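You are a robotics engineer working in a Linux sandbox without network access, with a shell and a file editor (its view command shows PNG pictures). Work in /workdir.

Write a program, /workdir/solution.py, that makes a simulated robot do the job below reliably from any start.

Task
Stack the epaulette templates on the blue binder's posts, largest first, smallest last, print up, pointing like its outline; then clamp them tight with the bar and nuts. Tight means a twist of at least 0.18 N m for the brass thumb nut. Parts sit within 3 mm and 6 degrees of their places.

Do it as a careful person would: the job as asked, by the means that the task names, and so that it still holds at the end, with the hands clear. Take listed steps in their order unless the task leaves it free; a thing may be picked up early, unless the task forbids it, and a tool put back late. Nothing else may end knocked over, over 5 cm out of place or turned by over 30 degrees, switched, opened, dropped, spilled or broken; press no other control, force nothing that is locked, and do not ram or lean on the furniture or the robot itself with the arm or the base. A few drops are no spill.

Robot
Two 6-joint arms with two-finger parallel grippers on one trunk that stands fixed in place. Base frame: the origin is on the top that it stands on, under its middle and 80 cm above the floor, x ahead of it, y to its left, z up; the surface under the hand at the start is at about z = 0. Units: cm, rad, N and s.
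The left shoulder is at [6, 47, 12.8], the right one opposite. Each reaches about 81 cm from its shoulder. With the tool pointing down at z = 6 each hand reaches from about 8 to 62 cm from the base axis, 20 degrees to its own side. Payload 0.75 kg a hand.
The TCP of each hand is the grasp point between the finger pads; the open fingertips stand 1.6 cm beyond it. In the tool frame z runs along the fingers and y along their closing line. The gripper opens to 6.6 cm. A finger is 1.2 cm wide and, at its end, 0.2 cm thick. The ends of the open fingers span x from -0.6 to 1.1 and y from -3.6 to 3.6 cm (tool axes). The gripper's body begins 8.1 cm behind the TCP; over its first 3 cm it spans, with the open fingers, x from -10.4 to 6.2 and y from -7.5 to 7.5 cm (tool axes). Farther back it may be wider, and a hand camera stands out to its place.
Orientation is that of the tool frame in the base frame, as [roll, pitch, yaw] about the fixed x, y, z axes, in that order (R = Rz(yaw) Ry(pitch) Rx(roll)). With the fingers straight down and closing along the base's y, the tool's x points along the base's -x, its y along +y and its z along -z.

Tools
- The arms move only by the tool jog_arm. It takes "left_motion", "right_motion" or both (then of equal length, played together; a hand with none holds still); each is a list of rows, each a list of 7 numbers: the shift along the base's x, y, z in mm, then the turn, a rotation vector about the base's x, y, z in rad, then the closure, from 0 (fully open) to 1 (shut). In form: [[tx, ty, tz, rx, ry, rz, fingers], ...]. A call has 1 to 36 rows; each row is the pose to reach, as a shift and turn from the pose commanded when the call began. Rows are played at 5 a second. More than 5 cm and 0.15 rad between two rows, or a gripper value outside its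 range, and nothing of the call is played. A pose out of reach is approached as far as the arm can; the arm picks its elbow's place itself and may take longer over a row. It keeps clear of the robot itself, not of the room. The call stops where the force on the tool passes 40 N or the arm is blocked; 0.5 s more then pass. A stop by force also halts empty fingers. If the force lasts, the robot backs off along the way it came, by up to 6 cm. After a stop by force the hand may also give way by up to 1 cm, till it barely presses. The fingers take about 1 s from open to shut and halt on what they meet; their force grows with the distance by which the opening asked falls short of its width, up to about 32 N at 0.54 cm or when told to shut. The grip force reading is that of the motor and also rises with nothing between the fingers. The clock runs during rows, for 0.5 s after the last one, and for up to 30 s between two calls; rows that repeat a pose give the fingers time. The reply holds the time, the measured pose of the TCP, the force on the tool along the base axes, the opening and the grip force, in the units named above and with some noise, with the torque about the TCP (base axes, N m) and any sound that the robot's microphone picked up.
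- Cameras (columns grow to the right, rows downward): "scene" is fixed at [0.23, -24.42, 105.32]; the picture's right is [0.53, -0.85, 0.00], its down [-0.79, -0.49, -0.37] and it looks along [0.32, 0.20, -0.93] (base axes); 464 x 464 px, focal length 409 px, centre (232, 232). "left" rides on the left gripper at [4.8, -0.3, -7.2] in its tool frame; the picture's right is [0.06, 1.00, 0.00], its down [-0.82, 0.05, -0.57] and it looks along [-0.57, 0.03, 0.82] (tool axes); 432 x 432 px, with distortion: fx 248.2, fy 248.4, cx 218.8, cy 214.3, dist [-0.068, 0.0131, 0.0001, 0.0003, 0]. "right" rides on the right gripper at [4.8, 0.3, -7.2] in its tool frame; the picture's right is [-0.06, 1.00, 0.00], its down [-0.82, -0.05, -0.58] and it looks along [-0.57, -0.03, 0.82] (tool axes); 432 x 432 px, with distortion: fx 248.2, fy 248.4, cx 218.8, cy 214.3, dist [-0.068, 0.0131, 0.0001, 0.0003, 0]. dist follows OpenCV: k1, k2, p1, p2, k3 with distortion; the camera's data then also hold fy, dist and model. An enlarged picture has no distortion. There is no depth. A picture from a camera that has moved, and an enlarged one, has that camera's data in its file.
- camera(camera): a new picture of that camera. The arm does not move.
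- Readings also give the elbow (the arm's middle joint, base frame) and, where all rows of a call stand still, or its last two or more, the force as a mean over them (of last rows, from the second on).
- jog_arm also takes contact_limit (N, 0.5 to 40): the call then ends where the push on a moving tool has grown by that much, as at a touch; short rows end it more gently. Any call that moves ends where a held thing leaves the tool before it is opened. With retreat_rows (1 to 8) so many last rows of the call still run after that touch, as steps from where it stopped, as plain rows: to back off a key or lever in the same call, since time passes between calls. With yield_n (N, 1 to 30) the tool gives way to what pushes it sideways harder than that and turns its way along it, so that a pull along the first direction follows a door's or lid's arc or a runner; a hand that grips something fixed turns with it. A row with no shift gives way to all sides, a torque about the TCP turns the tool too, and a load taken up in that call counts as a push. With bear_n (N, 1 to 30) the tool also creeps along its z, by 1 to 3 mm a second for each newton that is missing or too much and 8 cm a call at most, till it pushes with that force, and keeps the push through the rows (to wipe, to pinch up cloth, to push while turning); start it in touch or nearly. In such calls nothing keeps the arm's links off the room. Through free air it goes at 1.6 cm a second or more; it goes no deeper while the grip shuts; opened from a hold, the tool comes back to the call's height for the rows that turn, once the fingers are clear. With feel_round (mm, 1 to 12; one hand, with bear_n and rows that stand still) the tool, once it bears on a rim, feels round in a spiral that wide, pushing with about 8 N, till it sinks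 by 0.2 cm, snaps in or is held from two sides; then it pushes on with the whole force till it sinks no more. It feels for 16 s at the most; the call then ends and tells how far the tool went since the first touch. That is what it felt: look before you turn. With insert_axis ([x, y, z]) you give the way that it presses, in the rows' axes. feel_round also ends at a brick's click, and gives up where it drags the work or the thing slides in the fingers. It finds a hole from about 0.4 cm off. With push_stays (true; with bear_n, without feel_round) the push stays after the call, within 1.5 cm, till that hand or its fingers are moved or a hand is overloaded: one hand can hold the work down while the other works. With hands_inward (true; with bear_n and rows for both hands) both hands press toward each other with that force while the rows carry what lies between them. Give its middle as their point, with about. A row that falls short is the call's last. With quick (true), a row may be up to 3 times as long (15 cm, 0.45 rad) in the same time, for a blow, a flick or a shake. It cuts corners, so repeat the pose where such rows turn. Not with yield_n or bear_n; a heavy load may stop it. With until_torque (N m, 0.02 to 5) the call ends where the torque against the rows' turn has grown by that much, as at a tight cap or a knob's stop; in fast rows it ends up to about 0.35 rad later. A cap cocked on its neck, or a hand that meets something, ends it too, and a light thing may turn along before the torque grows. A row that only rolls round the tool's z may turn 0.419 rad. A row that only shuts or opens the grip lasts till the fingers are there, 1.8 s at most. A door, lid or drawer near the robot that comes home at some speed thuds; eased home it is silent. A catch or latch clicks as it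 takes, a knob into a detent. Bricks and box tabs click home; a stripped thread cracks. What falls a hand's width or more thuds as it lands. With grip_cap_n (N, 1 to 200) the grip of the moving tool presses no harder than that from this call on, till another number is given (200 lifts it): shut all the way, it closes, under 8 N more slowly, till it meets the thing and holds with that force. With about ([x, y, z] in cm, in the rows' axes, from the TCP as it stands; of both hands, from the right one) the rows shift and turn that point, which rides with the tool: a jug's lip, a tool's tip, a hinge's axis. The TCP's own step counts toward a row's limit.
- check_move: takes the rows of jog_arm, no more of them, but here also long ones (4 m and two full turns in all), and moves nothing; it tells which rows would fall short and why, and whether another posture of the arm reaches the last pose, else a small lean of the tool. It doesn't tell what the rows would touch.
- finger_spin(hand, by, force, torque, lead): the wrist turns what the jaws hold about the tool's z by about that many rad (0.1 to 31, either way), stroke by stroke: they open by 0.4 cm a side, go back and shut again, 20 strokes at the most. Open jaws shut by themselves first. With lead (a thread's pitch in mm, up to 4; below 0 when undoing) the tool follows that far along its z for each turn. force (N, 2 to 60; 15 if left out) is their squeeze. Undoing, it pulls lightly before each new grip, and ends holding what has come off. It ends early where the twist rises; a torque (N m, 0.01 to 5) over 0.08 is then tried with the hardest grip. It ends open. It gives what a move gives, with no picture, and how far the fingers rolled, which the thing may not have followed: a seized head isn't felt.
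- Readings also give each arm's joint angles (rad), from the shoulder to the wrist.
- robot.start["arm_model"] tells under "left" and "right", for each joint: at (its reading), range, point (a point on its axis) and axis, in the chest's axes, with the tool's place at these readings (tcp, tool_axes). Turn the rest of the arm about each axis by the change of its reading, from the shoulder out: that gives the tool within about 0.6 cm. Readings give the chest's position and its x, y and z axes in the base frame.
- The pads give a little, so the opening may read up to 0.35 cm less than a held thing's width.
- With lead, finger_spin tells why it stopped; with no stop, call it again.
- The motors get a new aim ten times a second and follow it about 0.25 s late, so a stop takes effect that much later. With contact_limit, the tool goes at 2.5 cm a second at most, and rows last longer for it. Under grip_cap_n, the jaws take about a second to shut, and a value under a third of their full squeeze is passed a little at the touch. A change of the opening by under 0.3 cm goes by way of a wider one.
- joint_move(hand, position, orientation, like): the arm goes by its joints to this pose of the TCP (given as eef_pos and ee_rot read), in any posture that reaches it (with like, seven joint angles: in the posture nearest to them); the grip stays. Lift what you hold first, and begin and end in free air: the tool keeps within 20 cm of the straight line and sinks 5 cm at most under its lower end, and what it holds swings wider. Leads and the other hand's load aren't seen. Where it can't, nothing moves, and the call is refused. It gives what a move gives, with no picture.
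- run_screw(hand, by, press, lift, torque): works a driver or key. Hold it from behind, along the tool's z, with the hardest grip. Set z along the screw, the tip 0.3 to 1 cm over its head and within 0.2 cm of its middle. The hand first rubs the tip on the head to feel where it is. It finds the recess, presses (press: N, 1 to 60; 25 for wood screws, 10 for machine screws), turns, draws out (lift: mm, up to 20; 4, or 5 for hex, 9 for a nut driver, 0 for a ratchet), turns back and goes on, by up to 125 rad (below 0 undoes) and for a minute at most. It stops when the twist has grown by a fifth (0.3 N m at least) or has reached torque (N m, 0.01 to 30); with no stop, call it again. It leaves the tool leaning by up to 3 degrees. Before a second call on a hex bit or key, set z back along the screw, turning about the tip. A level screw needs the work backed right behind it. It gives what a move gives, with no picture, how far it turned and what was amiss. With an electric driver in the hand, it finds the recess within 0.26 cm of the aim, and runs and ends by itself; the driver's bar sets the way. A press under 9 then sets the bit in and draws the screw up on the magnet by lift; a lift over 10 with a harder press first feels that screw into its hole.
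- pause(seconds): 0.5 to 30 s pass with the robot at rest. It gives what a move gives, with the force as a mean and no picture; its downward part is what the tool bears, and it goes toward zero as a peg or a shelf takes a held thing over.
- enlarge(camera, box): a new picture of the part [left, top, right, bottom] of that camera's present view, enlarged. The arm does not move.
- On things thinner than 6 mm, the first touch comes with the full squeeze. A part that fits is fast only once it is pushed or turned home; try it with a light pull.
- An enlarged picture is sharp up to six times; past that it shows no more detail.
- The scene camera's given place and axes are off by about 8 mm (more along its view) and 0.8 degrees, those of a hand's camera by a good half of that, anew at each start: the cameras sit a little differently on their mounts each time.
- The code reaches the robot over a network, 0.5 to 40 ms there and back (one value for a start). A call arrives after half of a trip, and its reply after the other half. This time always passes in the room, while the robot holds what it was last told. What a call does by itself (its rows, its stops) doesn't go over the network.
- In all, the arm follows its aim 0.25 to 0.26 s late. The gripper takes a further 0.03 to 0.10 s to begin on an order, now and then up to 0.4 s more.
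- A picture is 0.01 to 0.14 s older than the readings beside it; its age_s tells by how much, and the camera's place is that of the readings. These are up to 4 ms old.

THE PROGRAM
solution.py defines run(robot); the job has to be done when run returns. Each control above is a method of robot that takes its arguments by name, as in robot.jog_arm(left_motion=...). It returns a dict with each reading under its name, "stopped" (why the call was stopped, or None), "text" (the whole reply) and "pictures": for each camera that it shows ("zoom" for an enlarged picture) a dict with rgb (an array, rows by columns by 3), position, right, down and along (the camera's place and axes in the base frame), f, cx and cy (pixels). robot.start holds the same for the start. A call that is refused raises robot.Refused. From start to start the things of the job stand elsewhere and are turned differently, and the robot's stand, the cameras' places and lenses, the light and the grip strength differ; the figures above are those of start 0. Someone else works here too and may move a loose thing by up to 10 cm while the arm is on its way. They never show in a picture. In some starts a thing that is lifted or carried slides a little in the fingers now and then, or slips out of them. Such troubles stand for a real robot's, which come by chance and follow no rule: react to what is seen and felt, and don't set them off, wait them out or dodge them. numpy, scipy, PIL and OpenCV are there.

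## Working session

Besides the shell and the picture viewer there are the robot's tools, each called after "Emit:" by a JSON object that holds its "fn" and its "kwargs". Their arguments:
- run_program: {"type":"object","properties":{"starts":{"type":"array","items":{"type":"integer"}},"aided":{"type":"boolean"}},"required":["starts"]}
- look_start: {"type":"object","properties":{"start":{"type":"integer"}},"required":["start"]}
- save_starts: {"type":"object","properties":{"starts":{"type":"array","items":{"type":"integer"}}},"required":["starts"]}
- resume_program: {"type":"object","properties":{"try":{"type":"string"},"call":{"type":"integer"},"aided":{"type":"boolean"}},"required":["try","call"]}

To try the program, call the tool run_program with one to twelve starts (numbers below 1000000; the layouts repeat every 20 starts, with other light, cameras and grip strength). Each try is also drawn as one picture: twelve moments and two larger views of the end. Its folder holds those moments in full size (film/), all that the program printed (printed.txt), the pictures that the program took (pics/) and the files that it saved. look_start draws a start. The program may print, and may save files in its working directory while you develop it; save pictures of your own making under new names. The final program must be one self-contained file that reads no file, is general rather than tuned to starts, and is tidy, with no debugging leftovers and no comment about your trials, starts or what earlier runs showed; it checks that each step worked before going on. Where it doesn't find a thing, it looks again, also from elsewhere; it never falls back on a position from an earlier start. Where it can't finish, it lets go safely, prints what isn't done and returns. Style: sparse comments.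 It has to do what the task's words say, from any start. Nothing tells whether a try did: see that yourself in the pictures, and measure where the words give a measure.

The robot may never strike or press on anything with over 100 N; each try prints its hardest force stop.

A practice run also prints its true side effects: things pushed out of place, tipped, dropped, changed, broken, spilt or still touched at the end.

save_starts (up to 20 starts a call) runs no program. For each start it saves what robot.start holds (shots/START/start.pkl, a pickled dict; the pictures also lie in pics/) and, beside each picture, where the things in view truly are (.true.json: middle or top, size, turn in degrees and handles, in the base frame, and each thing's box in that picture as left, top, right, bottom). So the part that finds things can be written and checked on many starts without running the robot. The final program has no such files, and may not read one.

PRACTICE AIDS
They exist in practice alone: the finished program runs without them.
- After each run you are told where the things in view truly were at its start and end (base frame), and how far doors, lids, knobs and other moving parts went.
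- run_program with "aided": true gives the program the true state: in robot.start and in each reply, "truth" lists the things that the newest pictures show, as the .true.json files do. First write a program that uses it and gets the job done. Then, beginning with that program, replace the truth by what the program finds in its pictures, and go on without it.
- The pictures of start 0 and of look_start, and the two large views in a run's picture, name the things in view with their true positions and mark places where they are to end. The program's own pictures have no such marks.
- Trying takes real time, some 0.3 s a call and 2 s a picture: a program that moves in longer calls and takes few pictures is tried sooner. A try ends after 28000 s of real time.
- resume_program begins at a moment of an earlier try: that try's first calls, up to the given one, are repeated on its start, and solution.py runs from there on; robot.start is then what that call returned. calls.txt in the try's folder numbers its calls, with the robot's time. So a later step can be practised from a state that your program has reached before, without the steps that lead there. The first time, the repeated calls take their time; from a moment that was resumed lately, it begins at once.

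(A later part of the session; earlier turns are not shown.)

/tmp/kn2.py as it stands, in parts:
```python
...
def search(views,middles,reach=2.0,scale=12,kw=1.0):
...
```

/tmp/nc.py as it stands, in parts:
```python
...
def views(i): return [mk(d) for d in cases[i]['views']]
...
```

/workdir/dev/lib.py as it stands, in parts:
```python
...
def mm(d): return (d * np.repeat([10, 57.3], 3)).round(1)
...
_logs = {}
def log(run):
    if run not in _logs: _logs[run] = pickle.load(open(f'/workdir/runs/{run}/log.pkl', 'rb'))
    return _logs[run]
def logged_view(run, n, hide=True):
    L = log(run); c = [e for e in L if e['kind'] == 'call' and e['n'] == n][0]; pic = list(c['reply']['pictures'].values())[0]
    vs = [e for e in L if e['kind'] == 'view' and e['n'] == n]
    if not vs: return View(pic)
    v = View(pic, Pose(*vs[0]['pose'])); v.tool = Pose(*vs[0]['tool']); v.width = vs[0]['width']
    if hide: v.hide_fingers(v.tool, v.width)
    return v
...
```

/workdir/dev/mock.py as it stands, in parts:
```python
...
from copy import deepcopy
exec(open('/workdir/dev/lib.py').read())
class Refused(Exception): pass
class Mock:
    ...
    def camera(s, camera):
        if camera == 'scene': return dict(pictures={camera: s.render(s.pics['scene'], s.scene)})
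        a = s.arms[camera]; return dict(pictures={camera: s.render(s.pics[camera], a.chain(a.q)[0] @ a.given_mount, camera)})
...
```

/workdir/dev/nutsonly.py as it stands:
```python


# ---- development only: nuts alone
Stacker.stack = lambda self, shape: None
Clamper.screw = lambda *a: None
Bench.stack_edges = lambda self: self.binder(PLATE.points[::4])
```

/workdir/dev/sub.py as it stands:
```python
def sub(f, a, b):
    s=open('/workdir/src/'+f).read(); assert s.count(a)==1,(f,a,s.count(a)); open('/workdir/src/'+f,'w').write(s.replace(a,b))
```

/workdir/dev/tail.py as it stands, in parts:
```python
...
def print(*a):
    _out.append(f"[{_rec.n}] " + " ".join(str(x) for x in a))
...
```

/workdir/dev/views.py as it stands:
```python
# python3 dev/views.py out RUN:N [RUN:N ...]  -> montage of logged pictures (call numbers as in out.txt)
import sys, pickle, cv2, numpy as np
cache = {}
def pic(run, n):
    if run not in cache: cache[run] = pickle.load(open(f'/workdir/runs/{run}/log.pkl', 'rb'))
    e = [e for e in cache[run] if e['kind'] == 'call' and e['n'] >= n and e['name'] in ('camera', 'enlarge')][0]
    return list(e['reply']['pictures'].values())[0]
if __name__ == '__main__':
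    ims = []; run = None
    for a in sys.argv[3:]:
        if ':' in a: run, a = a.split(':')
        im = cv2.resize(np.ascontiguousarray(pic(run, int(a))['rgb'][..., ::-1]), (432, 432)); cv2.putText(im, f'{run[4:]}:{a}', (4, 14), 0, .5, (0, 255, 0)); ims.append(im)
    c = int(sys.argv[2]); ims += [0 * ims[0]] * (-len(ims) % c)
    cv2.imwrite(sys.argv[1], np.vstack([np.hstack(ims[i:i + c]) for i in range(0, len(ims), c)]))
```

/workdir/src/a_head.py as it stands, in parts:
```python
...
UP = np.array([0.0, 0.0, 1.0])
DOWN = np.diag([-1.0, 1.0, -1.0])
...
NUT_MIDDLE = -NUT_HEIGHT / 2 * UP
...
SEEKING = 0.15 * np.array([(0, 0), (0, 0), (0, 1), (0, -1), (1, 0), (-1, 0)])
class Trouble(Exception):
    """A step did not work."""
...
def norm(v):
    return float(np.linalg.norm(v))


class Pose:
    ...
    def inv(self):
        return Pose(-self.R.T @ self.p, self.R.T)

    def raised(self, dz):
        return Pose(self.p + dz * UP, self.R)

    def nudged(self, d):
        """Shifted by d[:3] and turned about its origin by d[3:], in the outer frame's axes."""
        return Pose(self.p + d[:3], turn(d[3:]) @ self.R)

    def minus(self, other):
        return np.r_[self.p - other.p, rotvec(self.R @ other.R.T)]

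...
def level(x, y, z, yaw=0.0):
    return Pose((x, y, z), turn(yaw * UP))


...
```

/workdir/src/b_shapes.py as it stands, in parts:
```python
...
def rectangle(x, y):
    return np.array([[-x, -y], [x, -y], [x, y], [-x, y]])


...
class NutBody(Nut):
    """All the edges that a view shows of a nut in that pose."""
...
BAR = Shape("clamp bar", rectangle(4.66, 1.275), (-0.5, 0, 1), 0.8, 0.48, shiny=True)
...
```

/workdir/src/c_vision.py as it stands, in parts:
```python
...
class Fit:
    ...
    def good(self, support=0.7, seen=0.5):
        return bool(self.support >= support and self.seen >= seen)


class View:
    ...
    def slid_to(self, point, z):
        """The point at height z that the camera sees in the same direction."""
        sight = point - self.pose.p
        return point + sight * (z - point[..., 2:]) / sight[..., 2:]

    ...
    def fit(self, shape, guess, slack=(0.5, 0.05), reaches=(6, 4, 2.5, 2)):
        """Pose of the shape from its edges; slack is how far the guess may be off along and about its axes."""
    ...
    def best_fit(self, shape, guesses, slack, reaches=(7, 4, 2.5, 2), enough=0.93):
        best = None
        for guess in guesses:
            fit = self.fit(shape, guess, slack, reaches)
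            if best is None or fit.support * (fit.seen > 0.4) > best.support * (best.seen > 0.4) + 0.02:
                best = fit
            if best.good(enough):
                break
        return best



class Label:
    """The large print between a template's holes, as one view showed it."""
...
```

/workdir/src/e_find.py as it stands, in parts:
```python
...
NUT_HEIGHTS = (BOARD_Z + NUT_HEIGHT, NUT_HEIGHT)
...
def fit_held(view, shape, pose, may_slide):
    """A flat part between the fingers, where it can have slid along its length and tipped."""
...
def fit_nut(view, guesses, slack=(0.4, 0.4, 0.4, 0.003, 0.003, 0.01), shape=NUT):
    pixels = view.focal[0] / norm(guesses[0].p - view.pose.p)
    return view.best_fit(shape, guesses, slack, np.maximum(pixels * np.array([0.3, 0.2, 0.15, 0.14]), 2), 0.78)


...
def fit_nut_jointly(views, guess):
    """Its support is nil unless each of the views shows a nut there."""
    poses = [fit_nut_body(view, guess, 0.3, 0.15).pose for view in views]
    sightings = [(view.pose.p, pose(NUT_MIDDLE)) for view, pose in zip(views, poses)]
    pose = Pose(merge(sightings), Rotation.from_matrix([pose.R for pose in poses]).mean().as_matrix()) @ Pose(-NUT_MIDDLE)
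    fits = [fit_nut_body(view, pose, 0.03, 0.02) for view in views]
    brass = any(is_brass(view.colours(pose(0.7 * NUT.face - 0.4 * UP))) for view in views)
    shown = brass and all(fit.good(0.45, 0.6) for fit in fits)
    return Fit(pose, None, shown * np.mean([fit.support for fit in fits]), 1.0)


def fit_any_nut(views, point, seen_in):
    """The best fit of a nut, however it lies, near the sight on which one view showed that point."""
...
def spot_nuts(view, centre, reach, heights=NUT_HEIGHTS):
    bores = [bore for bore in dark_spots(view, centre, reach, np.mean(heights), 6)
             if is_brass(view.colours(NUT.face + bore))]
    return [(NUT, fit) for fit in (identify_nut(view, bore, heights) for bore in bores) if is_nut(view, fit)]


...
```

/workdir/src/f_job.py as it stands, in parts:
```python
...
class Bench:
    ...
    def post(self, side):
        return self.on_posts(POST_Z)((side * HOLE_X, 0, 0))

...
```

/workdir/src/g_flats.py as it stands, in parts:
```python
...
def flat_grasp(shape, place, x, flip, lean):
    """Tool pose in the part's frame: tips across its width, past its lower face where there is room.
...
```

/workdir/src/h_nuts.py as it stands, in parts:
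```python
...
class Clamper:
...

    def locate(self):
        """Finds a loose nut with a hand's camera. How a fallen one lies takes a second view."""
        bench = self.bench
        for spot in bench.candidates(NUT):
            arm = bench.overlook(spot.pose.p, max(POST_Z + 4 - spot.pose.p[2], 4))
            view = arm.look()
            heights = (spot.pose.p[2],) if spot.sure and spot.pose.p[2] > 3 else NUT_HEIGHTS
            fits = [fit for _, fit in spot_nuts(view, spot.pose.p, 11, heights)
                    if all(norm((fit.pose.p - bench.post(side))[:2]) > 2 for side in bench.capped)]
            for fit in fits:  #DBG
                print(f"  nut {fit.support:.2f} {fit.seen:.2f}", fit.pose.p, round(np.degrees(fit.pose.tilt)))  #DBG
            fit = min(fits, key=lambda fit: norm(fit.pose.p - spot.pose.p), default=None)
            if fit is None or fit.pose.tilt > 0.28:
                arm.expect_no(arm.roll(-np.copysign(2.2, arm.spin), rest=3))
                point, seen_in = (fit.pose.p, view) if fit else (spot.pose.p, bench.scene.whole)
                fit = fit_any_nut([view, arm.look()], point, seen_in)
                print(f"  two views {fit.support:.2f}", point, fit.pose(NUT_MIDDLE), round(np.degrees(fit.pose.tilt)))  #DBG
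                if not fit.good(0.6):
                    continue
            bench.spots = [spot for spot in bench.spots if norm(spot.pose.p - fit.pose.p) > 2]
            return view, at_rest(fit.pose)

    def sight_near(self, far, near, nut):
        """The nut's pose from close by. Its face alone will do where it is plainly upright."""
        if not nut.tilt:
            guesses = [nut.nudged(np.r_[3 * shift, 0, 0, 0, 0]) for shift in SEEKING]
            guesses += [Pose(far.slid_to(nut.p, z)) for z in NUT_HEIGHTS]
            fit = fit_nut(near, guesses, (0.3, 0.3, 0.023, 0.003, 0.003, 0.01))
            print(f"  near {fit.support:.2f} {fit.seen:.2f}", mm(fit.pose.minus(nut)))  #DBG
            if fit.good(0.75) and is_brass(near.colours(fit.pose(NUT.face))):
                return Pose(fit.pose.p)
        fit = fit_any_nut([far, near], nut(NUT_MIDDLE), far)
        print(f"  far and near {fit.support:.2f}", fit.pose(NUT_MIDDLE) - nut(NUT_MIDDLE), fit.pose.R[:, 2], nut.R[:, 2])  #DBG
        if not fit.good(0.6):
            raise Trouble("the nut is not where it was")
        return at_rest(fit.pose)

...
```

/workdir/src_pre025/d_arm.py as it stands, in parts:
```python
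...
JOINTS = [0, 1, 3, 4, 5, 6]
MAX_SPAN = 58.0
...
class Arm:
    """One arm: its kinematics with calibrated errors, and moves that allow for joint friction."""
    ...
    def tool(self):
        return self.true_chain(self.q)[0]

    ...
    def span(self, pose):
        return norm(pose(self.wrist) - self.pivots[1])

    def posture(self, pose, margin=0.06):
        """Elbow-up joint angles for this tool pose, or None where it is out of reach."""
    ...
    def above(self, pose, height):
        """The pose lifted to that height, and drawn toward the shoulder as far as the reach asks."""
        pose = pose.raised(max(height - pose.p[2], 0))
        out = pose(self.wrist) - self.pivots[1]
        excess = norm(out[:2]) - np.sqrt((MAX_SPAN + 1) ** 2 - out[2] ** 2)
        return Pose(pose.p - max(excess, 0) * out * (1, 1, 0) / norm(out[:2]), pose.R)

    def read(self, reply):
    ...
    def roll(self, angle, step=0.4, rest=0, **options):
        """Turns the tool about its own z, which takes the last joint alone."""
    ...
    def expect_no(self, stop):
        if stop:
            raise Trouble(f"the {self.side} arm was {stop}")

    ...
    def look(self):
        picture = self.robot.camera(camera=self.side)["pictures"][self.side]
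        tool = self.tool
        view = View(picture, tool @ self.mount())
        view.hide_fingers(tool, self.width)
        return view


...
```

```bash
cd /workdir && grep -n -B14 -A6 -m1 "cannot reach" runs/025_start82/out.txt; python3 - <<'E'
exec(open('/workdir/dev/lib.py').read())
L=log('025_start82')
class R: start=[e for e in L if e['kind']=='start'][0]['reply']
a=Arm(R,'left'); print(a.range)
calls=[e for e in L if e['kind']=='call' and e['name']=='jog_arm']
for e in calls[-6:]: print(e['n'],np.array(e['reply']['left_joint angles'])[JOINTS],e['reply']['left_eef_pos'])
a.read(calls[-1]['reply'])
for h in (3,5,7,9,11,13):
    P=a.above(a.tool,h); print(h,P.p,a.span(P),a.posture(P,-1))
E
```

```text
250-[285]   width 2.69 2.68 32.6
251-[288] TROUBLE the left arm was stopped in row 3 (left hand): the held thing left the tool; the commanded pose is now the measured one
252-[292]   noted thumb nut [31.74 19.78  2.3 ] 0 0 False
253-[293]   noted thumb nut [37.52 38.93  2.31] 1 73 False
254-[295]   noted thumb nut [56.1  19.06  2.27] 6 48 False
255-[296]   noted thumb nut [48.49 30.75  2.3 ] 0 0 False
256-[300]   nut 0.89 1.00 [48.65 31.24  1.4 ] 0
257-[301]   plan left 0.55 0.55 True
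258-[304]   near 1.00 1.00 [ 1.2 -1.  -0.2 -0.  -0.   0. ]
259-[305]     trim [-2.7  0.  -8.4  0.1  1.   0.5] [ 1.1 -0.3  0. ]
260-[306]     trim [-2.8  0.2 -8.5 -0.   1.1 -0. ] [ 5.7 -1.5 -0.2]
261-[307]     trim [ 0.1  0.3  1.   0.1  0.6 -0. ] [-1.2  0.8 -0.5]
262-[307]   at grasp [ 0.1  0.3  1.   0.1  0.6 -0. ] [-1.2  0.8 -0.5]
263-[308]   width 2.65 2.68 33.1
264:[309] TROUBLE the left hand cannot reach [49.5 30.8 10.9]
265-[313] CAP AGAIN the left hand cannot reach [49.4 30.8 11.4]
266-[313] TROUBLE the left hand cannot reach [49.5 30.8 10.9]
267-[313] CAP AGAIN the left hand cannot reach [49.4 30.8 11.4]
268-[313] TROUBLE the left hand cannot reach [49.5 30.8 10.9]
269-[313] CAP AGAIN the left hand cannot reach [49.4 30.8 11.4]
270-[313] == put on the second nut 392.8
[[-3.05  3.05]
 [-1.82  1.22]
 [ 0.03  3.11]
 [-3.05  3.05]
 [-1.83  2.2 ]
 [-3.05  3.05]]
307 [ 0.37  0.94  0.85 -0.03  1.9  -0.04] [49.69, 30.86, 2.05]
308 [ 0.37  0.94  0.85 -0.03  1.9  -0.04] [49.71, 30.86, 2.08]
310 [ 0.37  0.94  0.85 -0.03  1.9  -0.04] [49.72, 30.85, 2.1]
311 [ 0.37  0.94  0.83 -0.03  1.94 -0.04] [49.52, 30.91, 3.06]
312 [ 0.37  0.93  0.85 -0.03  1.91 -0.04] [49.62, 30.86, 2.47]
313 [ 0.37  0.93  0.85 -0.03  1.91 -0.04] [49.61, 30.85, 2.45]
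3 [49.61 30.85  3.  ] 57.41621604296148 [ 0.37  0.93  0.85 -0.03  1.92 -0.04]
5 [49.61 30.85  5.  ] 57.70150442922945 [ 0.37  0.91  0.82 -0.03  1.97 -0.04]
7 [49.61 30.85  7.  ] 58.05433112267115 [ 0.37  0.89  0.78 -0.03  2.02 -0.05]
9 [49.61 30.85  9.  ] 58.47347356541343 [ 0.37  0.88  0.73 -0.04  2.08 -0.05]
11 [49.61 30.85 11.  ] 58.957517413044634 [ 0.37  0.88  0.66 -0.04  2.15 -0.05]
13 [49.12 31.04 13.  ] 59.0 [ 0.37  0.85  0.66 -0.04  2.19 -0.05]
```

```bash
cd /workdir && for s in 84 98; do echo == $s; grep -n -B4 -A3 "out of reach" runs/025_start$s/out.txt; done; echo; grep -n -B10 -A6 "short of its aim" runs/025_start89/out.txt;  grep -n -B10 -A10 "not seen in the hand" runs/025_start99/out.txt
```

```text
== 84
353-[488]   noted thumb nut [15.17 -6.33  1.85] 0 0 False
354-[488]   noted thumb nut [37.    2.33  1.85] 0 0 False
355-[488]   noted thumb nut [43.83 -7.33  1.85] 0 0 False
356-[492]   two views 0.90 [29.88 10.28  2.19] [29.23  7.14  6.61] 2
357:[492] TROUBLE the nut is out of reach
358-[496]   noted thumb nut [23.63 -6.75  2.3 ] -0 0 False
359-[496]   noted thumb nut [29.9  10.27  2.19] 1 12 False
360-[501]   noted thumb nut [15.17 -6.5   1.85] 0 0 False
361-[501]   noted thumb nut [37.    2.33  1.85] 0 0 False
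362-[501]   noted thumb nut [43.83 -7.33  1.85] 0 0 False
363-[505]   two views 0.00 [43.83 -7.33  1.85] [40.75 -9.38  6.25] 74
364-[510]   two views 0.89 [29.9  10.27  2.19] [29.19  7.13  6.62] 1
365:[510] TROUBLE the nut is out of reach
366-[515]   noted thumb nut [23.63 -6.75  2.3 ] -0 0 False
367-[515]   noted thumb nut [29.9  10.27  2.19] 1 15 False
368-[520]   noted thumb nut [15.17 -6.33  1.85] 0 0 False
--
385-[548]   two views 0.00 [ 26.83 -10.17   1.85] [ 26.83 -10.     1.43] 89
386-[553]   two views 0.00 [37.    2.33  1.85] [34.31 -1.04  4.  ] 82
387-[557]   two views 0.00 [43.83 -7.33  1.85] [45.58 -6.31  0.71] 87
388-[562]   two views 0.91 [29.88 10.27  2.19] [29.2   7.12  6.63] 1
389:[562] TROUBLE the nut is out of reach
390-[567]   noted thumb nut [29.88 10.27  2.19] -2 12 False
391-[572]   noted thumb nut [15.17 -6.33  1.85] 0 0 False
392-[572]   noted thumb nut [ 26.83 -10.17   1.85] 0 0 False
== 98
467-[761]   noted thumb nut [43.33 16.17  1.85] 0 0 False
468-[765]   two views 0.67 [31.33 18.86  2.31] [31.21 17.57  1.22] 88
469-[767]   plan left 0.0 -1.54 False
470-[770]   far and near 0.66 [ 1.49 -1.92  2.32] [ 0.04  0.99 -0.11] [-0.   -1.    0.03]
471:[770] TROUBLE the nut is out of reach
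472-[773]   noted thumb nut [31.32 18.87  2.32] -19 56 False
473-[774]   noted thumb nut [ 6.46 23.07  2.27] 0 46 False
474-[775]   noted thumb nut [ 35.08 -21.51   2.29] -12 69 False
--
564-[1002]   two views 0.00 [43.33 16.17  1.85] [43.98 17.99  0.98] 94
565-[1006]   two views 0.74 [31.32 18.87  2.31] [33.13 17.64  2.24] 91
566-[1008]   plan left 0.0 -1.58 False
567-[1011]   far and near 0.68 [ 0.02 -2.08  1.48] [ 0.03  1.   -0.08] [-0.01 -1.   -0.01]
568:[1011] TROUBLE the nut is out of reach
569-[1015]   noted thumb nut [31.32 18.87  2.31] -19 56 False
570-[1016]   noted thumb nut [ 6.28 23.17  2.32] 2 57 False
571-[1017]   noted thumb nut [ 21.41 -17.81   2.28] -12 51 False

410-[617]   plan left -0.75 0.84 False
411-[621]   far and near 0.00 [ 0.12  0.19 -0.81] [-0.97  0.21 -0.1 ] [-0.97  0.24 -0.02]
412-[621] TROUBLE the nut is not where it was
413-[629]   noted thumb nut [21.33  3.17  1.85] 0 0 False
414-[629]   noted thumb nut [36.5   2.17  1.85] 0 0 False
415-[629]   noted thumb nut [17.5   0.17  1.85] 0 0 False
416-[633]   two views 0.77 [17.5   0.17  1.85] [18.46  0.    2.07] 90
417-[635]   plan left 0.42 -1.15 False
418-[640]   far and near 0.77 [-0.05 -0.08  0.18] [-0.97  0.23  0.  ] [-0.97  0.24  0.01]
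419-[641]     trim [ 0.3  2.5 -2.9  1.5  0.4  0.4] [-0.3  2.1  0.6]
420:[642] TROUBLE the left arm was short of its aim
421-[651]   noted thumb nut [21.33  3.17  1.85] 0 0 False
422-[651]   noted thumb nut [36.5   2.17  1.85] 0 0 False
423-[651]   noted thumb nut [17.5   0.17  1.85] 0 0 False
424-[656]   two views 0.00 [17.5   0.17  1.85] [18.86 -2.14  2.74] 94
425-[660]   two views 0.00 [21.33  3.17  1.85] [18.76  0.98  4.3 ] 80
426-[665]   two views 0.00 [36.5   2.17  1.85] [38.39  1.65  2.54] 101
251-[275]   sight clamp bar 1.00 1.00 [23.82  9.2   2.52] [-90.1   0.8]
252-[278]   sight clamp bar 1.00 1.00 [23.82  9.19  2.47] [-90.    0.6]
253-[279]     trim [-0.7  1.  -3.2  0.4  0.   0.1] [0.6 1.3 0.1]
254-[280]     trim [-1.1  1.  -3.   0.4  0.1  0.1] [-0.9  0.  -1.6]
255-[281]     trim [-0.3 -2.   3.  -0.4 -0.3  0.1] [ 0.6  0.3 -1.1]
256-[282]     trim [ 1.4 -3.3  2.5 -1.  -0.9  0.5] [ 0.7 -2.5 -0.4]
257-[283]     trim [ 1.2 -0.9  0.4 -0.6 -1.   0.4] [ 0.9 -1.2 -0.6]
258-[283]   at grasp [ 1.2 -0.9  0.4 -0.6 -1.   0.4] [ 0.9 -1.2 -0.6]
259-[284]   width 2.49 2.55 32.7
260-[288]   held 0.50 0.86 [ 0.2  1.5  5.   0.3 -4.4  0.3] label 0.00
261:[288] TROUBLE the clamp bar is not seen in the hand
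262-[297]   binder left 0.92 0.97 [-0.5  0.   0.2 -0.6 -0.2  0.1]
263-[297]   placed 0.10 0.00 beneath 0.94 0.97 hanging 0.00
264-[300]   noted clamp bar [23.72  9.48  2.39] 90 0 False
265-[308]   sight clamp bar 1.00 1.00 [23.66  9.16  2.53] [-88.9   1. ]
266-[311]   sight clamp bar 1.00 1.00 [23.64  9.15  2.45] [-89.    0.6]
267-[312]     trim [-1.4  0.2 -0.4  1.3  0.9 -0.1] [-0.5 -0.5  0.8]
268-[313]     trim [ 1.2 -0.1 -0.7  1.4  0.2 -0.6] [-0.7  0.1  0. ]
269-[314]     trim [ 0.4  1.3 -1.3  1.9  0.6 -0.3] [-0.9  1.3  0.3]
270-[315]     trim [ 0.8 -1.2 -1.3  1.3  0.5  0.2] [0.6 0.2 0.1]
271-[315]   at grasp [ 0.8 -1.2 -1.3  1.3  0.5  0.2] [0.6 0.2 0.1]
```

```bash
cd /workdir && sed -n 271,290p runs/025_start99/out.txt; python3 dev/views.py /tmp/v.png 2 025_start99:288 $(awk -F'[][]' 'NR>271 && /held/{print $2; exit}' runs/025_start99/out.txt)
```

```text
[315]   at grasp [ 0.8 -1.2 -1.3  1.3  0.5  0.2] [0.6 0.2 0.1]
[316]   width 2.49 2.55 33.5
[320]   held 0.74 0.86 [ 0.1 -0.5 -0.1 -0.1  0.2  0.2] label 0.00
[321]     trim [-1.6  1.2  0.  -0.2 -1.1  0. ] [ 2.5 -2.  -0.5]
[322]     trim [-1.8  0.3 -0.4 -0.5 -1.1 -0.2] [ 0.8 -0.6 -0.7]
[323]     trim [-0.5 -0.   0.3 -0.8 -1.6  0.1] [ 0.5 -1.  -1.3]
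[324]   gap 0.0 [ 0.1  1.   3.2 -0.4 -1.6  0.5] [-1.3  1.4  0.7]
[325]   gap -0.5 [ 0.2 -0.9 -0.4 -0.2 -1.3  0.3] [0.2 0.9 0.6]
[326]   gap -1.0 [-0.  -1.   0.2  0.  -1.2  0.3] [-0.4  0.7  0.2]
[327]   held 0.86 0.86 [-0.1  0.1  0.2 -0.  -0.3 -0. ] label 0.00
[327]   holes [-2.9   0.01 -0.53  3.1   0.03 -0.49]
[328]     trim [ 0.5 -1.   1.3 -0.3 -1.3  0.3] [0.  1.6 1.2]
[329]     trim [-0.9 -0.7 -1.7  0.1 -0.8  0.2] [ 0.5  1.8 -1.2]
[330]     trim [-1.   0.7 -1.8  0.4 -0.8  0.1] [ 0.5  0.  -1.3]
[331]   gap 0.0 [-0.9  0.8  0.2  0.6 -0.7 -0.1] [-0.7  0.3  0.2]
[332]   gap -0.45 [-0.1 -0.4 -1.2  0.9 -0.8 -0. ] [-0.4  1.8 -0.1]
[332]   holes [-2.97  0.01 -0.27  3.03  0.01 -0.36]
[332]   holes [-2.97  0.01 -0.27  3.03  0.01 -0.36]
[333]   held 0.84 0.86 [ 0.  -0.   0.1 -0.1  0.4  0.1] label 0.00
[333]   holes [-2.97 -0.   -0.33  3.03  0.01 -0.48]
```

View /tmp/v.png

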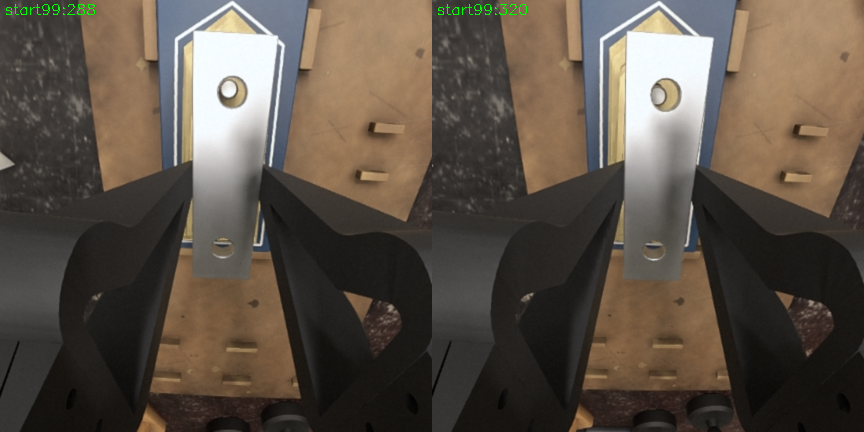

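```bash
cd /workdir && python3 - <<'E'
import re,glob
S=[]
for f in sorted(glob.glob('runs/0[12][0-9]_start*/out.txt')):
    if f<'runs/016': continue
    t=open(f).read()
    m=re.search(r'== stack the clamp bar.*?(== put on|$)',t,re.S)
    if not m: continue
    h=re.findall(r'\[(\d+)\]\s+held ([\d.]+) [\d.]+ (\[.*?\])',m.group(0))
    if h: print(f[5:-8],[(a,b) for a,b,c in h], h[0][2])
E
```

```text
018_start10 [('264', '0.88'), ('271', '0.84'), ('277', '0.76')] [-0.1  1.1 -0.5 -0.   0.6  0.3]
018_start11 [('247', '0.88'), ('254', '0.85'), ('260', '0.80')] [-0.1  0.7 -0.2 -0.   0.5 -0. ]
018_start14 [('246', '0.88'), ('253', '0.87'), ('260', '0.87')] [-0.1 -0.  -0.1  0.2  0.8 -0.1]
018_start18 [('300', '0.80'), ('307', '0.83'), ('313', '0.81')] [ 1.  -0.8 -0.4  0.1  1.1 -0. ]
018_start2 [('239', '0.81'), ('246', '0.86'), ('250', '0.83')] [ 0.4 -1.  -0.4 -0.1  0.4 -0.2]
018_start5 [('266', '0.76'), ('271', '0.90'), ('277', '0.91')] [ 0.3  0.8 -0.1 -0.   0.6 -0.3]
018_start7 [('265', '0.87'), ('272', '0.89'), ('275', '0.87'), ('281', '0.86'), ('284', '0.96'), ('291', '0.86'), ('299', '0.88'), ('304', '0.88')] [-0.  -0.5 -0.6  0.2  0.6  0.1]
019_start20 [('283', '0.87'), ('290', '0.88'), ('295', '0.88')] [-0.1 -0.3 -0.2 -0.2  0.5 -0.1]
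019_start23 [('268', '0.74'), ('275', '0.85'), ('281', '0.88')] [ 0.4  0.4 -0.   0.2  0.7 -0.3]
019_start24 [('357', '0.90'), ('364', '0.91'), ('371', '0.75')] [ 0.1  0.2 -0.8 -0.3  1.1  0. ]
019_start26 [('237', '0.81'), ('242', '0.82'), ('249', '0.77')] [0.1 0.5 0.1 0.1 0.  0.4]
019_start28 [('302', '0.73'), ('309', '0.82'), ('313', '0.69')] [ 0.  -0.3 -0.3  0.1  1.2 -0.2]
019_start29 [('252', '0.78'), ('259', '0.86'), ('266', '0.88')] [ 0.3  0.6 -0.2 -0.   0.3 -0.1]
019_start33 [('321', '0.80'), ('327', '0.88'), ('333', '0.93')] [ 0.2  0.4 -0.2  0.2  0.2  0.1]
019_start35 [('300', '0.93'), ('307', '0.88'), ('311', '0.74')] [ 0.4  1.7 -0.4 -0.1  0.9 -0.6]
019_start36 [('252', '0.96'), ('259', '0.86'), ('267', '0.80'), ('274', '0.88')] [-0.1 -0.2 -0.3 -0.1  0.4  0.1]
019_start37 [('246', '0.85'), ('253', '0.85'), ('259', '0.75')] [-0.1  0.1  0.   0.   0.3 -0.1]
019_start39 [('266', '0.82'), ('273', '0.86'), ('279', '0.85')] [ 0.1  0.8 -0.3  0.   0.3  0. ]
022_start41 [('287', '0.76'), ('294', '0.89'), ('302', '0.82')] [-0.3  0.8 -0.  -0.   0.6 -0.1]
022_start43 [('274', '0.79'), ('281', '0.84'), ('287', '0.81')] [ 0.1  0.2  0.   0.   0.7 -0.1]
022_start44 [('258', '0.97'), ('263', '0.85'), ('269', '0.82')] [ 0.4  1.  -0.5  0.1  0.3 -0.5]
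022_start48 [('275', '0.90'), ('282', '0.88'), ('286', '0.74')] [ 0.  -0.  -0.1  0.1  0.8 -0.3]
022_start49 [('261', '0.80'), ('268', '0.88'), ('272', '0.90')] [ 0.5 -0.1 -0.7 -0.1  0.6 -0. ]
022_start52 [('243', '0.85'), ('249', '0.90'), ('255', '0.93')] [-0.1  0.7 -0.4 -0.   0.2  0.1]
022_start53 [('264', '0.81'), ('271', '0.88'), ('277', '0.88')] [ 0.1 -0.9 -0.3  0.2  1.3  0.2]
022_start54 [('278', '0.89'), ('285', '0.89'), ('288', '0.89'), ('295', '0.88'), ('301', '0.80')] [-0.   0.7 -0.1 -0.   0.6  0.3]
022_start55 [('272', '0.87'), ('279', '0.88'), ('285', '0.75')] [ 0.1 -0.4 -0.3  0.1  0.8  0. ]
022_start58 [('274', '0.85'), ('281', '0.86'), ('285', '0.87')] [ 0.2 -1.9 -0.1 -0.2  0.9 -0.6]
024_start45 [('511', '0.80'), ('518', '0.82'), ('525', '0.86')] [-0.   0.7 -0.1  0.2  0.5 -0.5]
024_start59 [('546', '0.87'), ('553', '0.87'), ('556', '0.96'), ('563', '0.87'), ('569', '0.89')] [ 0.3 -1.  -0.1 -0.   0.5  0.4]
024_start60 [('551', '0.89'), ('558', '0.91'), ('561', '0.97'), ('567', '0.88'), ('571', '0.88')] [-0.1 -0.2 -0.  -0.   0.6 -0.1]
024_start61 [('696', '0.76'), ('703', '0.81'), ('709', '0.74'), ('716', '0.86')] [ 0.2 -1.2 -0.6  0.1  1.2  0.4]
024_start62 [('610', '0.81'), ('617', '0.88'), ('623', '0.89')] [-0.1 -0.2 -0.5 -0.1  0.9 -0.2]
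024_start63 [('893', '0.80'), ('900', '0.89'), ('906', '0.89')] [ 0.  -0.4 -0.5  0.1  0.5  0.1]
024_start64 [('553', '0.81'), ('560', '0.87'), ('566', '0.79')] [-0.  -0.7 -1.9 -0.2  1.7 -0.5]
024_start66 [('551', '0.88'), ('558', '0.87'), ('564', '0.70')] [ 0.4  0.8 -0.2  0.1  0.8 -0. ]
024_start69 [('686', '0.91'), ('693', '0.83'), ('700', '0.87')] [ 0.1  0.  -0.2  0.1  0.9  0. ]
024_start72 [('654', '0.76'), ('661', '0.89'), ('667', '0.93')] [-0.4  1.3 -1.6  0.  -1.9 -0.1]
024_start74 [('534', '0.83'), ('539', '0.88'), ('545', '0.88')] [ 0.5 -0.7 -0.4 -0.   1.1  0.1]
024_start78 [('498', '0.87'), ('503', '0.86'), ('509', '0.89')] [ 0.1  0.8 -0.7  0.4  0.4 -0.4]
025_start80 [('265', '0.68'), ('272', '0.89'), ('277', '0.89')] [-0.1  0.4 -0.2 -0.3  0.6  0.2]
025_start81 [('238', '0.90'), ('245', '0.83'), ('252', '0.76')] [ 0.2  0.2 -0.  -0.1  0.6  0.1]
025_start82 [('252', '0.94'), ('257', '0.84'), ('263', '0.88')] [-0.1  1.  -0.3 -0.2  0.4  0.1]
025_start84 [('277', '0.90'), ('282', '0.89'), ('289', '0.89')] [0.2 0.6 0.1 0.  0.4 0.3]
025_start85 [('309', '0.88'), ('316', '0.87'), ('321', '0.89')] [ 0.3 -0.4 -0.2 -0.   0.4 -0.5]
025_start87 [('263', '0.76'), ('270', '0.88'), ('275', '0.90')] [ 0.4  0.7 -0.4  0.2  0.4 -0.1]
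025_start89 [('306', '0.89'), ('313', '0.89'), ('317', '0.89')] [ 0.   0.3  0.1 -0.2  0.6  0.2]
025_start92 [('260', '0.91'), ('267', '0.92'), ('272', '0.84')] [ 0.1 -0.4 -0.  -0.1  0.3 -0.1]
025_start94 [('256', '0.74'), ('262', '0.87'), ('266', '0.85')] [-0.  -0.6 -0.2 -0.1  0.3  0.2]
025_start96 [('240', '0.95'), ('247', '0.87'), ('253', '0.89')] [ 0.3  0.6 -0.2  0.1  0.5 -0.1]
025_start98 [('239', '0.94'), ('246', '0.84'), ('252', '0.81')] [-0.   0.9  0.1 -0.1  0.8 -0. ]
025_start99 [('288', '0.50'), ('320', '0.74'), ('327', '0.86'), ('333', '0.84')] [ 0.2  1.5  5.   0.3 -4.4  0.3]
```

```bash
cd /workdir && cat > /tmp/bar.py <<'E'
exec(open('/workdir/dev/lib.py').read())
import re
class Any(Shape):
    def tone(self, view, pose): return 70*np.log(view.rgb+25)
class Any2(Shape):
    def tone(self, view, pose): return view.rgb
alts={'now':BAR.mark,'log':Any("b", rectangle(4.65, 1.27), (0,0,0), 0.8, 0.48, shiny=True),'lin':Any2("b", rectangle(4.65, 1.27), (0,0,0), 0.8, 0.48, shiny=True)}
alts['log'].faint=alts['lin'].faint=0.1
out=[]
for f in sorted(glob.glob('runs/02[25]_start*/out.txt'))+sorted(glob.glob('runs/019_start*/out.txt')):
    t=open(f).read(); run=f[5:-8]
    m=re.search(r'== stack the clamp bar.*?(== put on|$)',t,re.S)
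    if not m: continue
    for n,s in re.findall(r'\[(\d+)\]\s+held ([\d.]+)',m.group(0)):
        v=logged_view(run,int(n)); lean=round((v.tool@Pose(R=DOWN)).tilt/.1-1.5)*.1+.15
        guess=v.tool@flat_grasp(BAR,level(0,0,2.5),0,False,lean).inv()
        row=[]
        for k,sh in alts.items():
            B=copy(BAR); B.mark=sh; fit=fit_held(v,B,guess,False); row.append((fit.support,*mm((guess.inv()@fit.pose).minus(Pose()))))
        out.append(row); r=np.array(row)
        if r[:,0].min()<.75 or np.abs(r[1:,1:3]-r[0,1:3]).max()>.5: print(run,n,s,r[0],r[1],r[2])
    _logs.clear()
o=np.array(out); print(o[:,:,0].mean(0),o[:,:,0].min(0)); print((o[:,1]-o[:,0]).mean(0),(o[:,1]-o[:,0]).std(0)); print((o[:,2]-o[:,0]).mean(0),(o[:,2]-o[:,0]).std(0))
E
python3 /tmp/bar.py
```

```text
022_start53 264 0.81 [ 0.81  0.4  -0.1   0.7  -0.6  -0.3   0.5 ] [0.85 0.9  0.   2.   0.3  1.7  0.1 ] [ 0.85  1.    0.    2.1  -0.1   2.1   0.  ]
025_start80 265 0.68 [ 0.67 -1.2  -0.2  -0.4   0.3  -0.2  -0.5 ] [ 0.93 -1.2  -0.1  -0.1   0.2  -0.   -0.5 ] [ 0.91 -1.3  -0.2  -0.2   0.4  -0.1  -0.6 ]
025_start94 256 0.74 [ 0.75  0.3  -0.    1.1  -0.5   0.3   0.3 ] [ 0.86  0.2   0.1   1.   -0.6   0.2   0.3 ] [ 0.83  0.2   0.1   0.9  -0.4  -0.    0.3 ]
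025_start99 320 0.74 [ 0.73  1.5  -0.1   1.1  -0.4   0.7  -0.1 ] [ 0.79  1.6  -0.    1.1  -0.1   0.9  -0.1 ] [ 0.75  1.6  -0.    1.   -0.2   0.8  -0.1 ]
019_start28 302 0.73 [ 0.73  0.2  -0.    0.3  -0.3  -0.    0.1 ] [ 0.89  0.2   0.1   0.1  -0.6  -0.1   0.3 ] [ 0.85  0.3   0.1   0.1  -0.3  -0.1   0.2 ]
019_start28 313 0.69 [ 0.75  0.3  -0.    0.8   0.1   0.4  -0.  ] [0.91 0.3  0.   0.6  0.1  0.3  0.1 ] [0.91 0.3  0.   0.5  0.2  0.2  0.1 ]
019_start35 311 0.74 [ 0.74 -0.2  -0.    1.4   0.   -0.1  -0.3 ] [ 0.91 -0.5  -0.    1.2   0.6  -1.5  -0.4 ] [ 0.89 -0.5   0.    1.1   0.4  -1.4  -0.3 ]
[0.86 0.89 0.9 ] [0.67 0.77 0.75]
[ 0.04 -0.04  0.04 -0.19  0.09 -0.26  0.02] [0.06 0.11 0.07 0.39 0.25 0.6  0.11]
[ 0.04 -0.04  0.03 -0.27  0.12 -0.31  0.01] [0.06 0.11 0.07 0.35 0.23 0.56 0.11]
```

```bash
cd /workdir && cat > /tmp/e.py <<'E'
exec(open('dev/sub.py').read())
sub('src/d_arm.py','''        """The pose lifted to that height, and drawn toward the shoulder as far as the reach asks."""
        pose = pose.raised(max(height - pose.p[2], 0))
        out = pose(self.wrist) - self.pivots[1]
        excess = norm(out[:2]) - np.sqrt((MAX_SPAN + 1) ** 2 - out[2] ** 2)
        return Pose(pose.p - max(excess, 0) * out * (1, 1, 0) / norm(out[:2]), pose.R)
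''','''        """The pose lifted to that height; drawn toward the shoulder and set upright as far as the reach asks."""
        for share in (0, 0.15, 0.3, 0.6, 1):
            lifted = pose.nudged(np.r_[0, 0, max(height - pose.p[2], 0), share * np.cross(UP, pose.R[:, 2])])
            out = lifted(self.wrist) - self.pivots[1]
            excess = norm(out[:2]) - np.sqrt((MAX_SPAN + 1) ** 2 - out[2] ** 2)
            lifted.p -= max(excess, 0) * out * (1, 1, 0) / norm(out[:2])
            if self.posture(lifted) is not None:
                break
        return lifted
''')
sub('src/h_nuts.py','''        """Finds a loose nut with a hand's camera. How a fallen one lies takes a second view."""''','''        """Finds a loose nut with a hand's camera. How a fallen one lies takes views from three sides."""''')
sub('src/h_nuts.py','''            fits = [fit for _, fit in spot_nuts(view, spot.pose.p, 11, heights)
                    if all(norm((fit.pose.p - bench.post(side))[:2]) > 2 for side in bench.capped)]
''','''            fits = [fit for _, fit in spot_nuts(view, spot.pose.p, 11, heights) if self.is_loose(fit.pose)]
''')
sub('src/h_nuts.py','''                arm.expect_no(arm.roll(-np.copysign(2.2, arm.spin), rest=3))
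                point, seen_in = (fit.pose.p, view) if fit else (spot.pose.p, bench.scene.whole)
                fit = fit_any_nut([view, arm.look()], point, seen_in)
                print(f"  two views {fit.support:.2f}", point, fit.pose(NUT_MIDDLE), round(np.degrees(fit.pose.tilt)))  #DBG
                if not fit.good(0.6):
                    continue
''','''                views = [view]
                for spin in sorted((-2.1, 0, 2.1), key=lambda spin: abs(spin - arm.spin))[1:]:
                    arm.expect_no(arm.roll(spin - arm.spin, rest=3))
                    views.append(arm.look())
                point, seen_in = (fit.pose.p, view) if fit else (spot.pose.p, bench.scene.whole)
                fit = fit_any_nut(views, point, seen_in)
                print(f"  three views {fit.support:.2f}", point, fit.pose(NUT_MIDDLE), round(np.degrees(fit.pose.tilt)))  #DBG
                if not (fit.good(0.56) and self.is_loose(fit.pose)):
                    continue
''')
sub('src/h_nuts.py','''    def locate(self):
        """Finds a loose nut''','''    def is_loose(self, nut):
        return all(norm((nut.p - self.bench.post(side))[:2]) > 2 for side in self.bench.capped)

    def locate(self):
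        """Finds a loose nut''')
sub('src/h_nuts.py','''        """The nut's pose from close by. Its face alone will do where it is plainly upright."""
        if not nut.tilt:
            guesses = [nut.nudged(np.r_[3 * shift, 0, 0, 0, 0]) for shift in SEEKING]
            guesses += [Pose(far.slid_to(nut.p, z)) for z in NUT_HEIGHTS]
''','''        """The nut's pose from close by. Its face alone will do where it is plainly upright."""
        guesses = [nut.nudged(np.r_[3 * shift, 0, 0, 0, 0]) for shift in SEEKING[1:]]
        if nut.tilt:
            fit = fit_nut(near, guesses, (0.3, 0.1), NutBody(near, nut))
        else:
            guesses += [Pose(far.slid_to(nut.p, z)) for z in NUT_HEIGHTS]
''')
sub('src/h_nuts.py','''        fit = fit_any_nut([far, near], nut(NUT_MIDDLE), far)
''','''            fit = fit_any_nut([far, near], nut(NUT_MIDDLE), far)
''')
sub('src/h_nuts.py','''        if not fit.good(0.6):
            raise Trouble("the nut is not where it was")''','''        if not fit.good(0.56):
            raise Trouble("the nut is not where it was")''')
E
python3 /tmp/e.py && sed -n 92,140p src/h_nuts.py
```

```text
Traceback (most recent call last):
  File "/tmp/e.py", line 2, in <module>
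    sub('src/d_arm.py','''        """The pose lifted to that height, and drawn toward the shoulder as far as the reach asks."""
    ~~~^^^^^^^^^^^^^^^^^^^^^^^^^^^^^^^^^^^^^^^^^^^^^^^^^^^^^^^^^^^^^^^^^^^^^^^^^^^^^^^^^^^^^^^^^^^^^^^^^^^^^^^^^^^^^^^^^^^^^^^^
  File "<string>", line 2, in sub
FileNotFoundError: [Errno 2] No such file or directory: '/workdir/src/src/d_arm.py'
```

```bash
cd /workdir && cat dev/sub.py && sed -i "s#'src/#'#" /tmp/e.py && python3 /tmp/e.py && sed -n 92,142p src/h_nuts.py
```

```text
def sub(f, a, b):
    s=open('/workdir/src/'+f).read(); assert s.count(a)==1,(f,a,s.count(a)); open('/workdir/src/'+f,'w').write(s.replace(a,b))
        """The arm, its axes for the grasp, and whether that reaches the post or only a place to lay the nut down."""
        grasps = self.grasps(view, nut)
        for direct in (True, False):
            in_vain = set()
            for arm, tool in grasps:
                hold = tool.inv() @ nut
                lean = round(righting_lean(hold), 2)
                if (arm, lean) in in_vain or (direct and not POST_LEANS[0] < lean < POST_LEANS[1]):
                    continue
                if self.clears_binder(tool) and arm.reaches(tool, tool.raised(2.2)):
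                    if (self.turn_at_post(arm, post, hold) if direct else self.laying_pose(arm, hold)) is None:
                        in_vain.add((arm, lean))
                    elif self.bench.can_come_down(arm, tool):
                        print("  plan", arm.side, round(righting_lean(tool.inv()), 2), lean, direct)  #DBG
                        return arm, tool.R, direct
        raise Trouble("the nut is out of reach")

    def is_loose(self, nut):
        return all(norm((nut.p - self.bench.post(side))[:2]) > 2 for side in self.bench.capped)

    def locate(self):
        """Finds a loose nut with a hand's camera. How a fallen one lies takes views from three sides."""
        bench = self.bench
        for spot in bench.candidates(NUT):
            arm = bench.overlook(spot.pose.p, max(POST_Z + 4 - spot.pose.p[2], 4))
            view = arm.look()
            heights = (spot.pose.p[2],) if spot.sure and spot.pose.p[2] > 3 else NUT_HEIGHTS
            fits = [fit for _, fit in spot_nuts(view, spot.pose.p, 11, heights) if self.is_loose(fit.pose)]
            for fit in fits:  #DBG
                print(f"  nut {fit.support:.2f} {fit.seen:.2f}", fit.pose.p, round(np.degrees(fit.pose.tilt)))  #DBG
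            fit = min(fits, key=lambda fit: norm(fit.pose.p - spot.pose.p), default=None)
            if fit is None or fit.pose.tilt > 0.28:
                views = [view]
                for spin in sorted((-2.1, 0, 2.1), key=lambda spin: abs(spin - arm.spin))[1:]:
                    arm.expect_no(arm.roll(spin - arm.spin, rest=3))
                    views.append(arm.look())
                point, seen_in = (fit.pose.p, view) if fit else (spot.pose.p, bench.scene.whole)
                fit = fit_any_nut(views, point, seen_in)
                print(f"  three views {fit.support:.2f}", point, fit.pose(NUT_MIDDLE), round(np.degrees(fit.pose.tilt)))  #DBG
                if not (fit.good(0.56) and self.is_loose(fit.pose)):
                    continue
            bench.spots = [spot for spot in bench.spots if norm(spot.pose.p - fit.pose.p) > 2]
            return view, at_rest(fit.pose)

    def sight_near(self, far, near, nut):
        """The nut's pose from close by. Its face alone will do where it is plainly upright."""
        guesses = [nut.nudged(np.r_[3 * shift, 0, 0, 0, 0]) for shift in SEEKING[1:]]
        if nut.tilt:
            fit = fit_nut(near, guesses, (0.3, 0.1), NutBody(near, nut))
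        else:
            guesses += [Pose(far.slid_to(nut.p, z)) for z in NUT_HEIGHTS]
```

```bash
cd /workdir && cat > /tmp/e.py <<'E'
exec(open('dev/sub.py').read())
sub('e_find.py','''    """Its support is nil unless each of the views shows a nut there."""''','''    """Its support is nil unless two of the views show a nut there."""''')
sub('e_find.py','''    shown = brass and all(fit.good(0.45, 0.6) for fit in fits)''','''    shown = brass and sum(fit.good(0.45, 0.6) for fit in fits) > 1''')
sub('c_vision.py','''        return best



class Label''','''        return best


class Label''')
E
python3 /tmp/e.py; cat dev/nutsonly.py dev/tumble.py > /tmp/h.py; export OMP_NUM_THREADS=1; (timeout 550 python3 dev/mock.py 12 "{}" /tmp/h.py > /tmp/m1.txt 2>&1 & timeout 550 python3 dev/mock.py 2 "{}" > /tmp/m2.txt 2>&1; wait); grep -v "trim\|gap" /tmp/m1.txt | tail -90; tail -3 /tmp/m2.txt
```

```text
== find the binder 0.0
binder 0.8912484645843506 [34.5 -1.   2.1] -90.2811266146075
  fingers 0.98 [-0.  -0.1 -0.3 -0.1 -0.  -0. ]
  binder left 1.00 1.00 [ 0.   0.1  0.3 -0.   0.2  0.3]
  fingers 1.00 [-0.  0. -0. -0.  0. -0.]
  binder left 1.00 0.86 [-0.1 -0.1 -0.   0.  -0.1 -0. ]
  binder left 1.00 0.93 [-0.  -0.2  0.   0.1  0.   0. ]
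  binder left 1.00 1.00 [-0.   0.  -0.  -0.  -0.1  0. ]
  errors [ 0.  0. -0. -0.  0.  0.] [ 0.    0.01 -0.03] [34.52 -1.01  2.1 ] -90.0
  fingers 0.98 [-0.   0.1 -0.3  0.   0.   0. ]
  binder right 1.00 1.00 [-0.2  0.   0.3 -0.   0.1 -0. ]
  fingers 0.98 [-0. -0.  0. -0.  0.  0.]
  binder right 1.00 0.91 [-0.2  0.  -0.   0.1 -0.   0. ]
  binder right 1.00 0.91 [ 0.1  0.2  0.1 -0.1  0.  -0. ]
  binder right 1.00 1.00 [-0.   0.1  0.  -0.1 -0.   0. ]
  errors [ 0.  0. -0. -0.  0.  0.] [ 0.    0.01 -0.03] [34.51 -1.01  2.1 ] -90.0
== stack the template 3XL 39.70000000000002
== stack the template 2XL 39.70000000000002
== stack the template XL 39.70000000000002
== stack the template L 39.70000000000002
== stack the template M 39.70000000000002
== stack the template S 39.70000000000002
== stack the clamp bar 39.70000000000002
== put on the first nut 39.70000000000002
  noted thumb nut [21.12 -9.2   2.3 ] -0 0 False
  noted thumb nut [26.21  7.99  2.3 ] -0 0 False
  nut 1.00 1.00 [26.21  7.98  2.3 ] 0
  plan left 0.55 0.55 True
  near 1.00 1.00 [-0.1 -0.1  0.1  0.  -0.  -0. ]
  at grasp [ 0.  -0.1 -0.   0.5  0.1  0.2] [0. 0. 0.]
  width 2.76 2.68 32.0
      mock: dropped nut0 [21.77  3.46  2.24] 81 -> 90
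DROP at [21.68  3.78  3.53]
TROUBLE dropped on purpose
      mock: dropped nut0 [26.31  8.34  2.3 ] 9 -> 0
  noted thumb nut [21.12 -9.2   2.3 ] -0 0 False
  noted thumb nut [26.32  8.35  2.3 ] -0 0 False
  nut 0.94 1.00 [21.12 -9.2   2.3 ] 0
  plan right 0.55 0.55 True
  near 1.00 1.00 [-0.2  0.1  0.2  0.  -0.  -0. ]
  at grasp [-0.4  0.1  0.1 -1.   0.3 -0.6] [0. 0. 0.]
  width 2.76 2.68 32.0
      mock: dropped nut1 [21.06  1.93  2.24] 80 -> 90
DROP at [21.02  1.61  5.98]
TROUBLE dropped on purpose
  noted thumb nut [26.32  8.35  2.3 ] -0 0 False
  noted thumb nut [21.17  2.67  1.85] 0 0 False
  noted thumb nut [21.17 -9.17  1.85] 0 0 False
  nut 1.00 1.00 [26.31  8.32  2.3 ] 0
  plan left 0.55 0.55 True
  near 1.00 1.00 [-0.1 -0.1  0.1  0.  -0.  -0. ]
  at grasp [-0.3 -0.1 -0.   0.4  0.2  0.2] [0. 0. 0.]
  width 2.76 2.68 32.0
      mock: dropped nut0 [40.48  9.11  2.24] 80 -> 90
DROP at [40.26  9.34  6.02]
TROUBLE dropped on purpose
  noted thumb nut [26.33  8.    1.85] 0 0 False
  noted thumb nut [21.17  2.67  1.85] 0 0 False
  noted thumb nut [21.17 -9.17  1.85] 0 0 False
  noted thumb nut [41.17  8.67  1.85] 0 0 False
  three views 0.00 [41.17  8.67  1.85] [41.17  8.67  1.15] 0
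  three views 0.00 [26.33  8.    1.85] [26.33  8.    1.15] 0
  three views 0.00 [21.17  2.67  1.85] [21.17  2.67  1.15] 0
  nut 0.81 1.00 [21.07  1.88  2.48] 23
  three views 0.00 [21.07  1.88  2.48] [21.07  1.88  1.78] 0
  noted thumb nut [40.52  9.06  2.28] 8 43 True
  three views 0.00 [40.52  9.06  2.28] [40.52  9.06  1.58] 0
  noted thumb nut [26.33  8.    1.85] 0 0 False
  noted thumb nut [21.17  2.67  1.85] 0 0 False
  noted thumb nut [21.17 -9.17  1.85] 0 0 False
  noted thumb nut [41.17  8.67  1.85] 0 0 False
  three views 0.00 [26.33  8.    1.85] [26.33  8.    1.15] 0
  three views 0.00 [21.17  2.67  1.85] [21.17  2.67  1.15] 0
  nut 0.83 1.00 [21.06  1.87  2.49] 23
  three views 0.00 [21.06  1.87  2.49] [21.06  1.87  1.79] 0
  three views 0.00 [41.17  8.67  1.85] [41.17  8.67  1.15] 0
Stopped: the thumb nut was not found. Not done: put on the first nut, put on the second nut, tighten the first nut, tighten the second nut, check that the first nut is still tight.
done 345.8999999999904 61.63319969177246 [] [array([40.48,  9.11,  2.24]), array([21.06,  1.93,  2.24])]
  stroke -2.50 twist 0.38 [0. 0. 0.] [-0.02 -0.01  0.8 ] False
      mock: dropped nut1 [34.5 12.   6.7] 0 -> 0
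done 502.59999999998786 28.42635989189148 ['template 3XL', 'template 2XL', 'template XL', 'template L', 'template M', 'template S', 'clamp bar'] [array([34.5,  6. ,  6.7]), array([34.5, 12. ,  6.7])]
```

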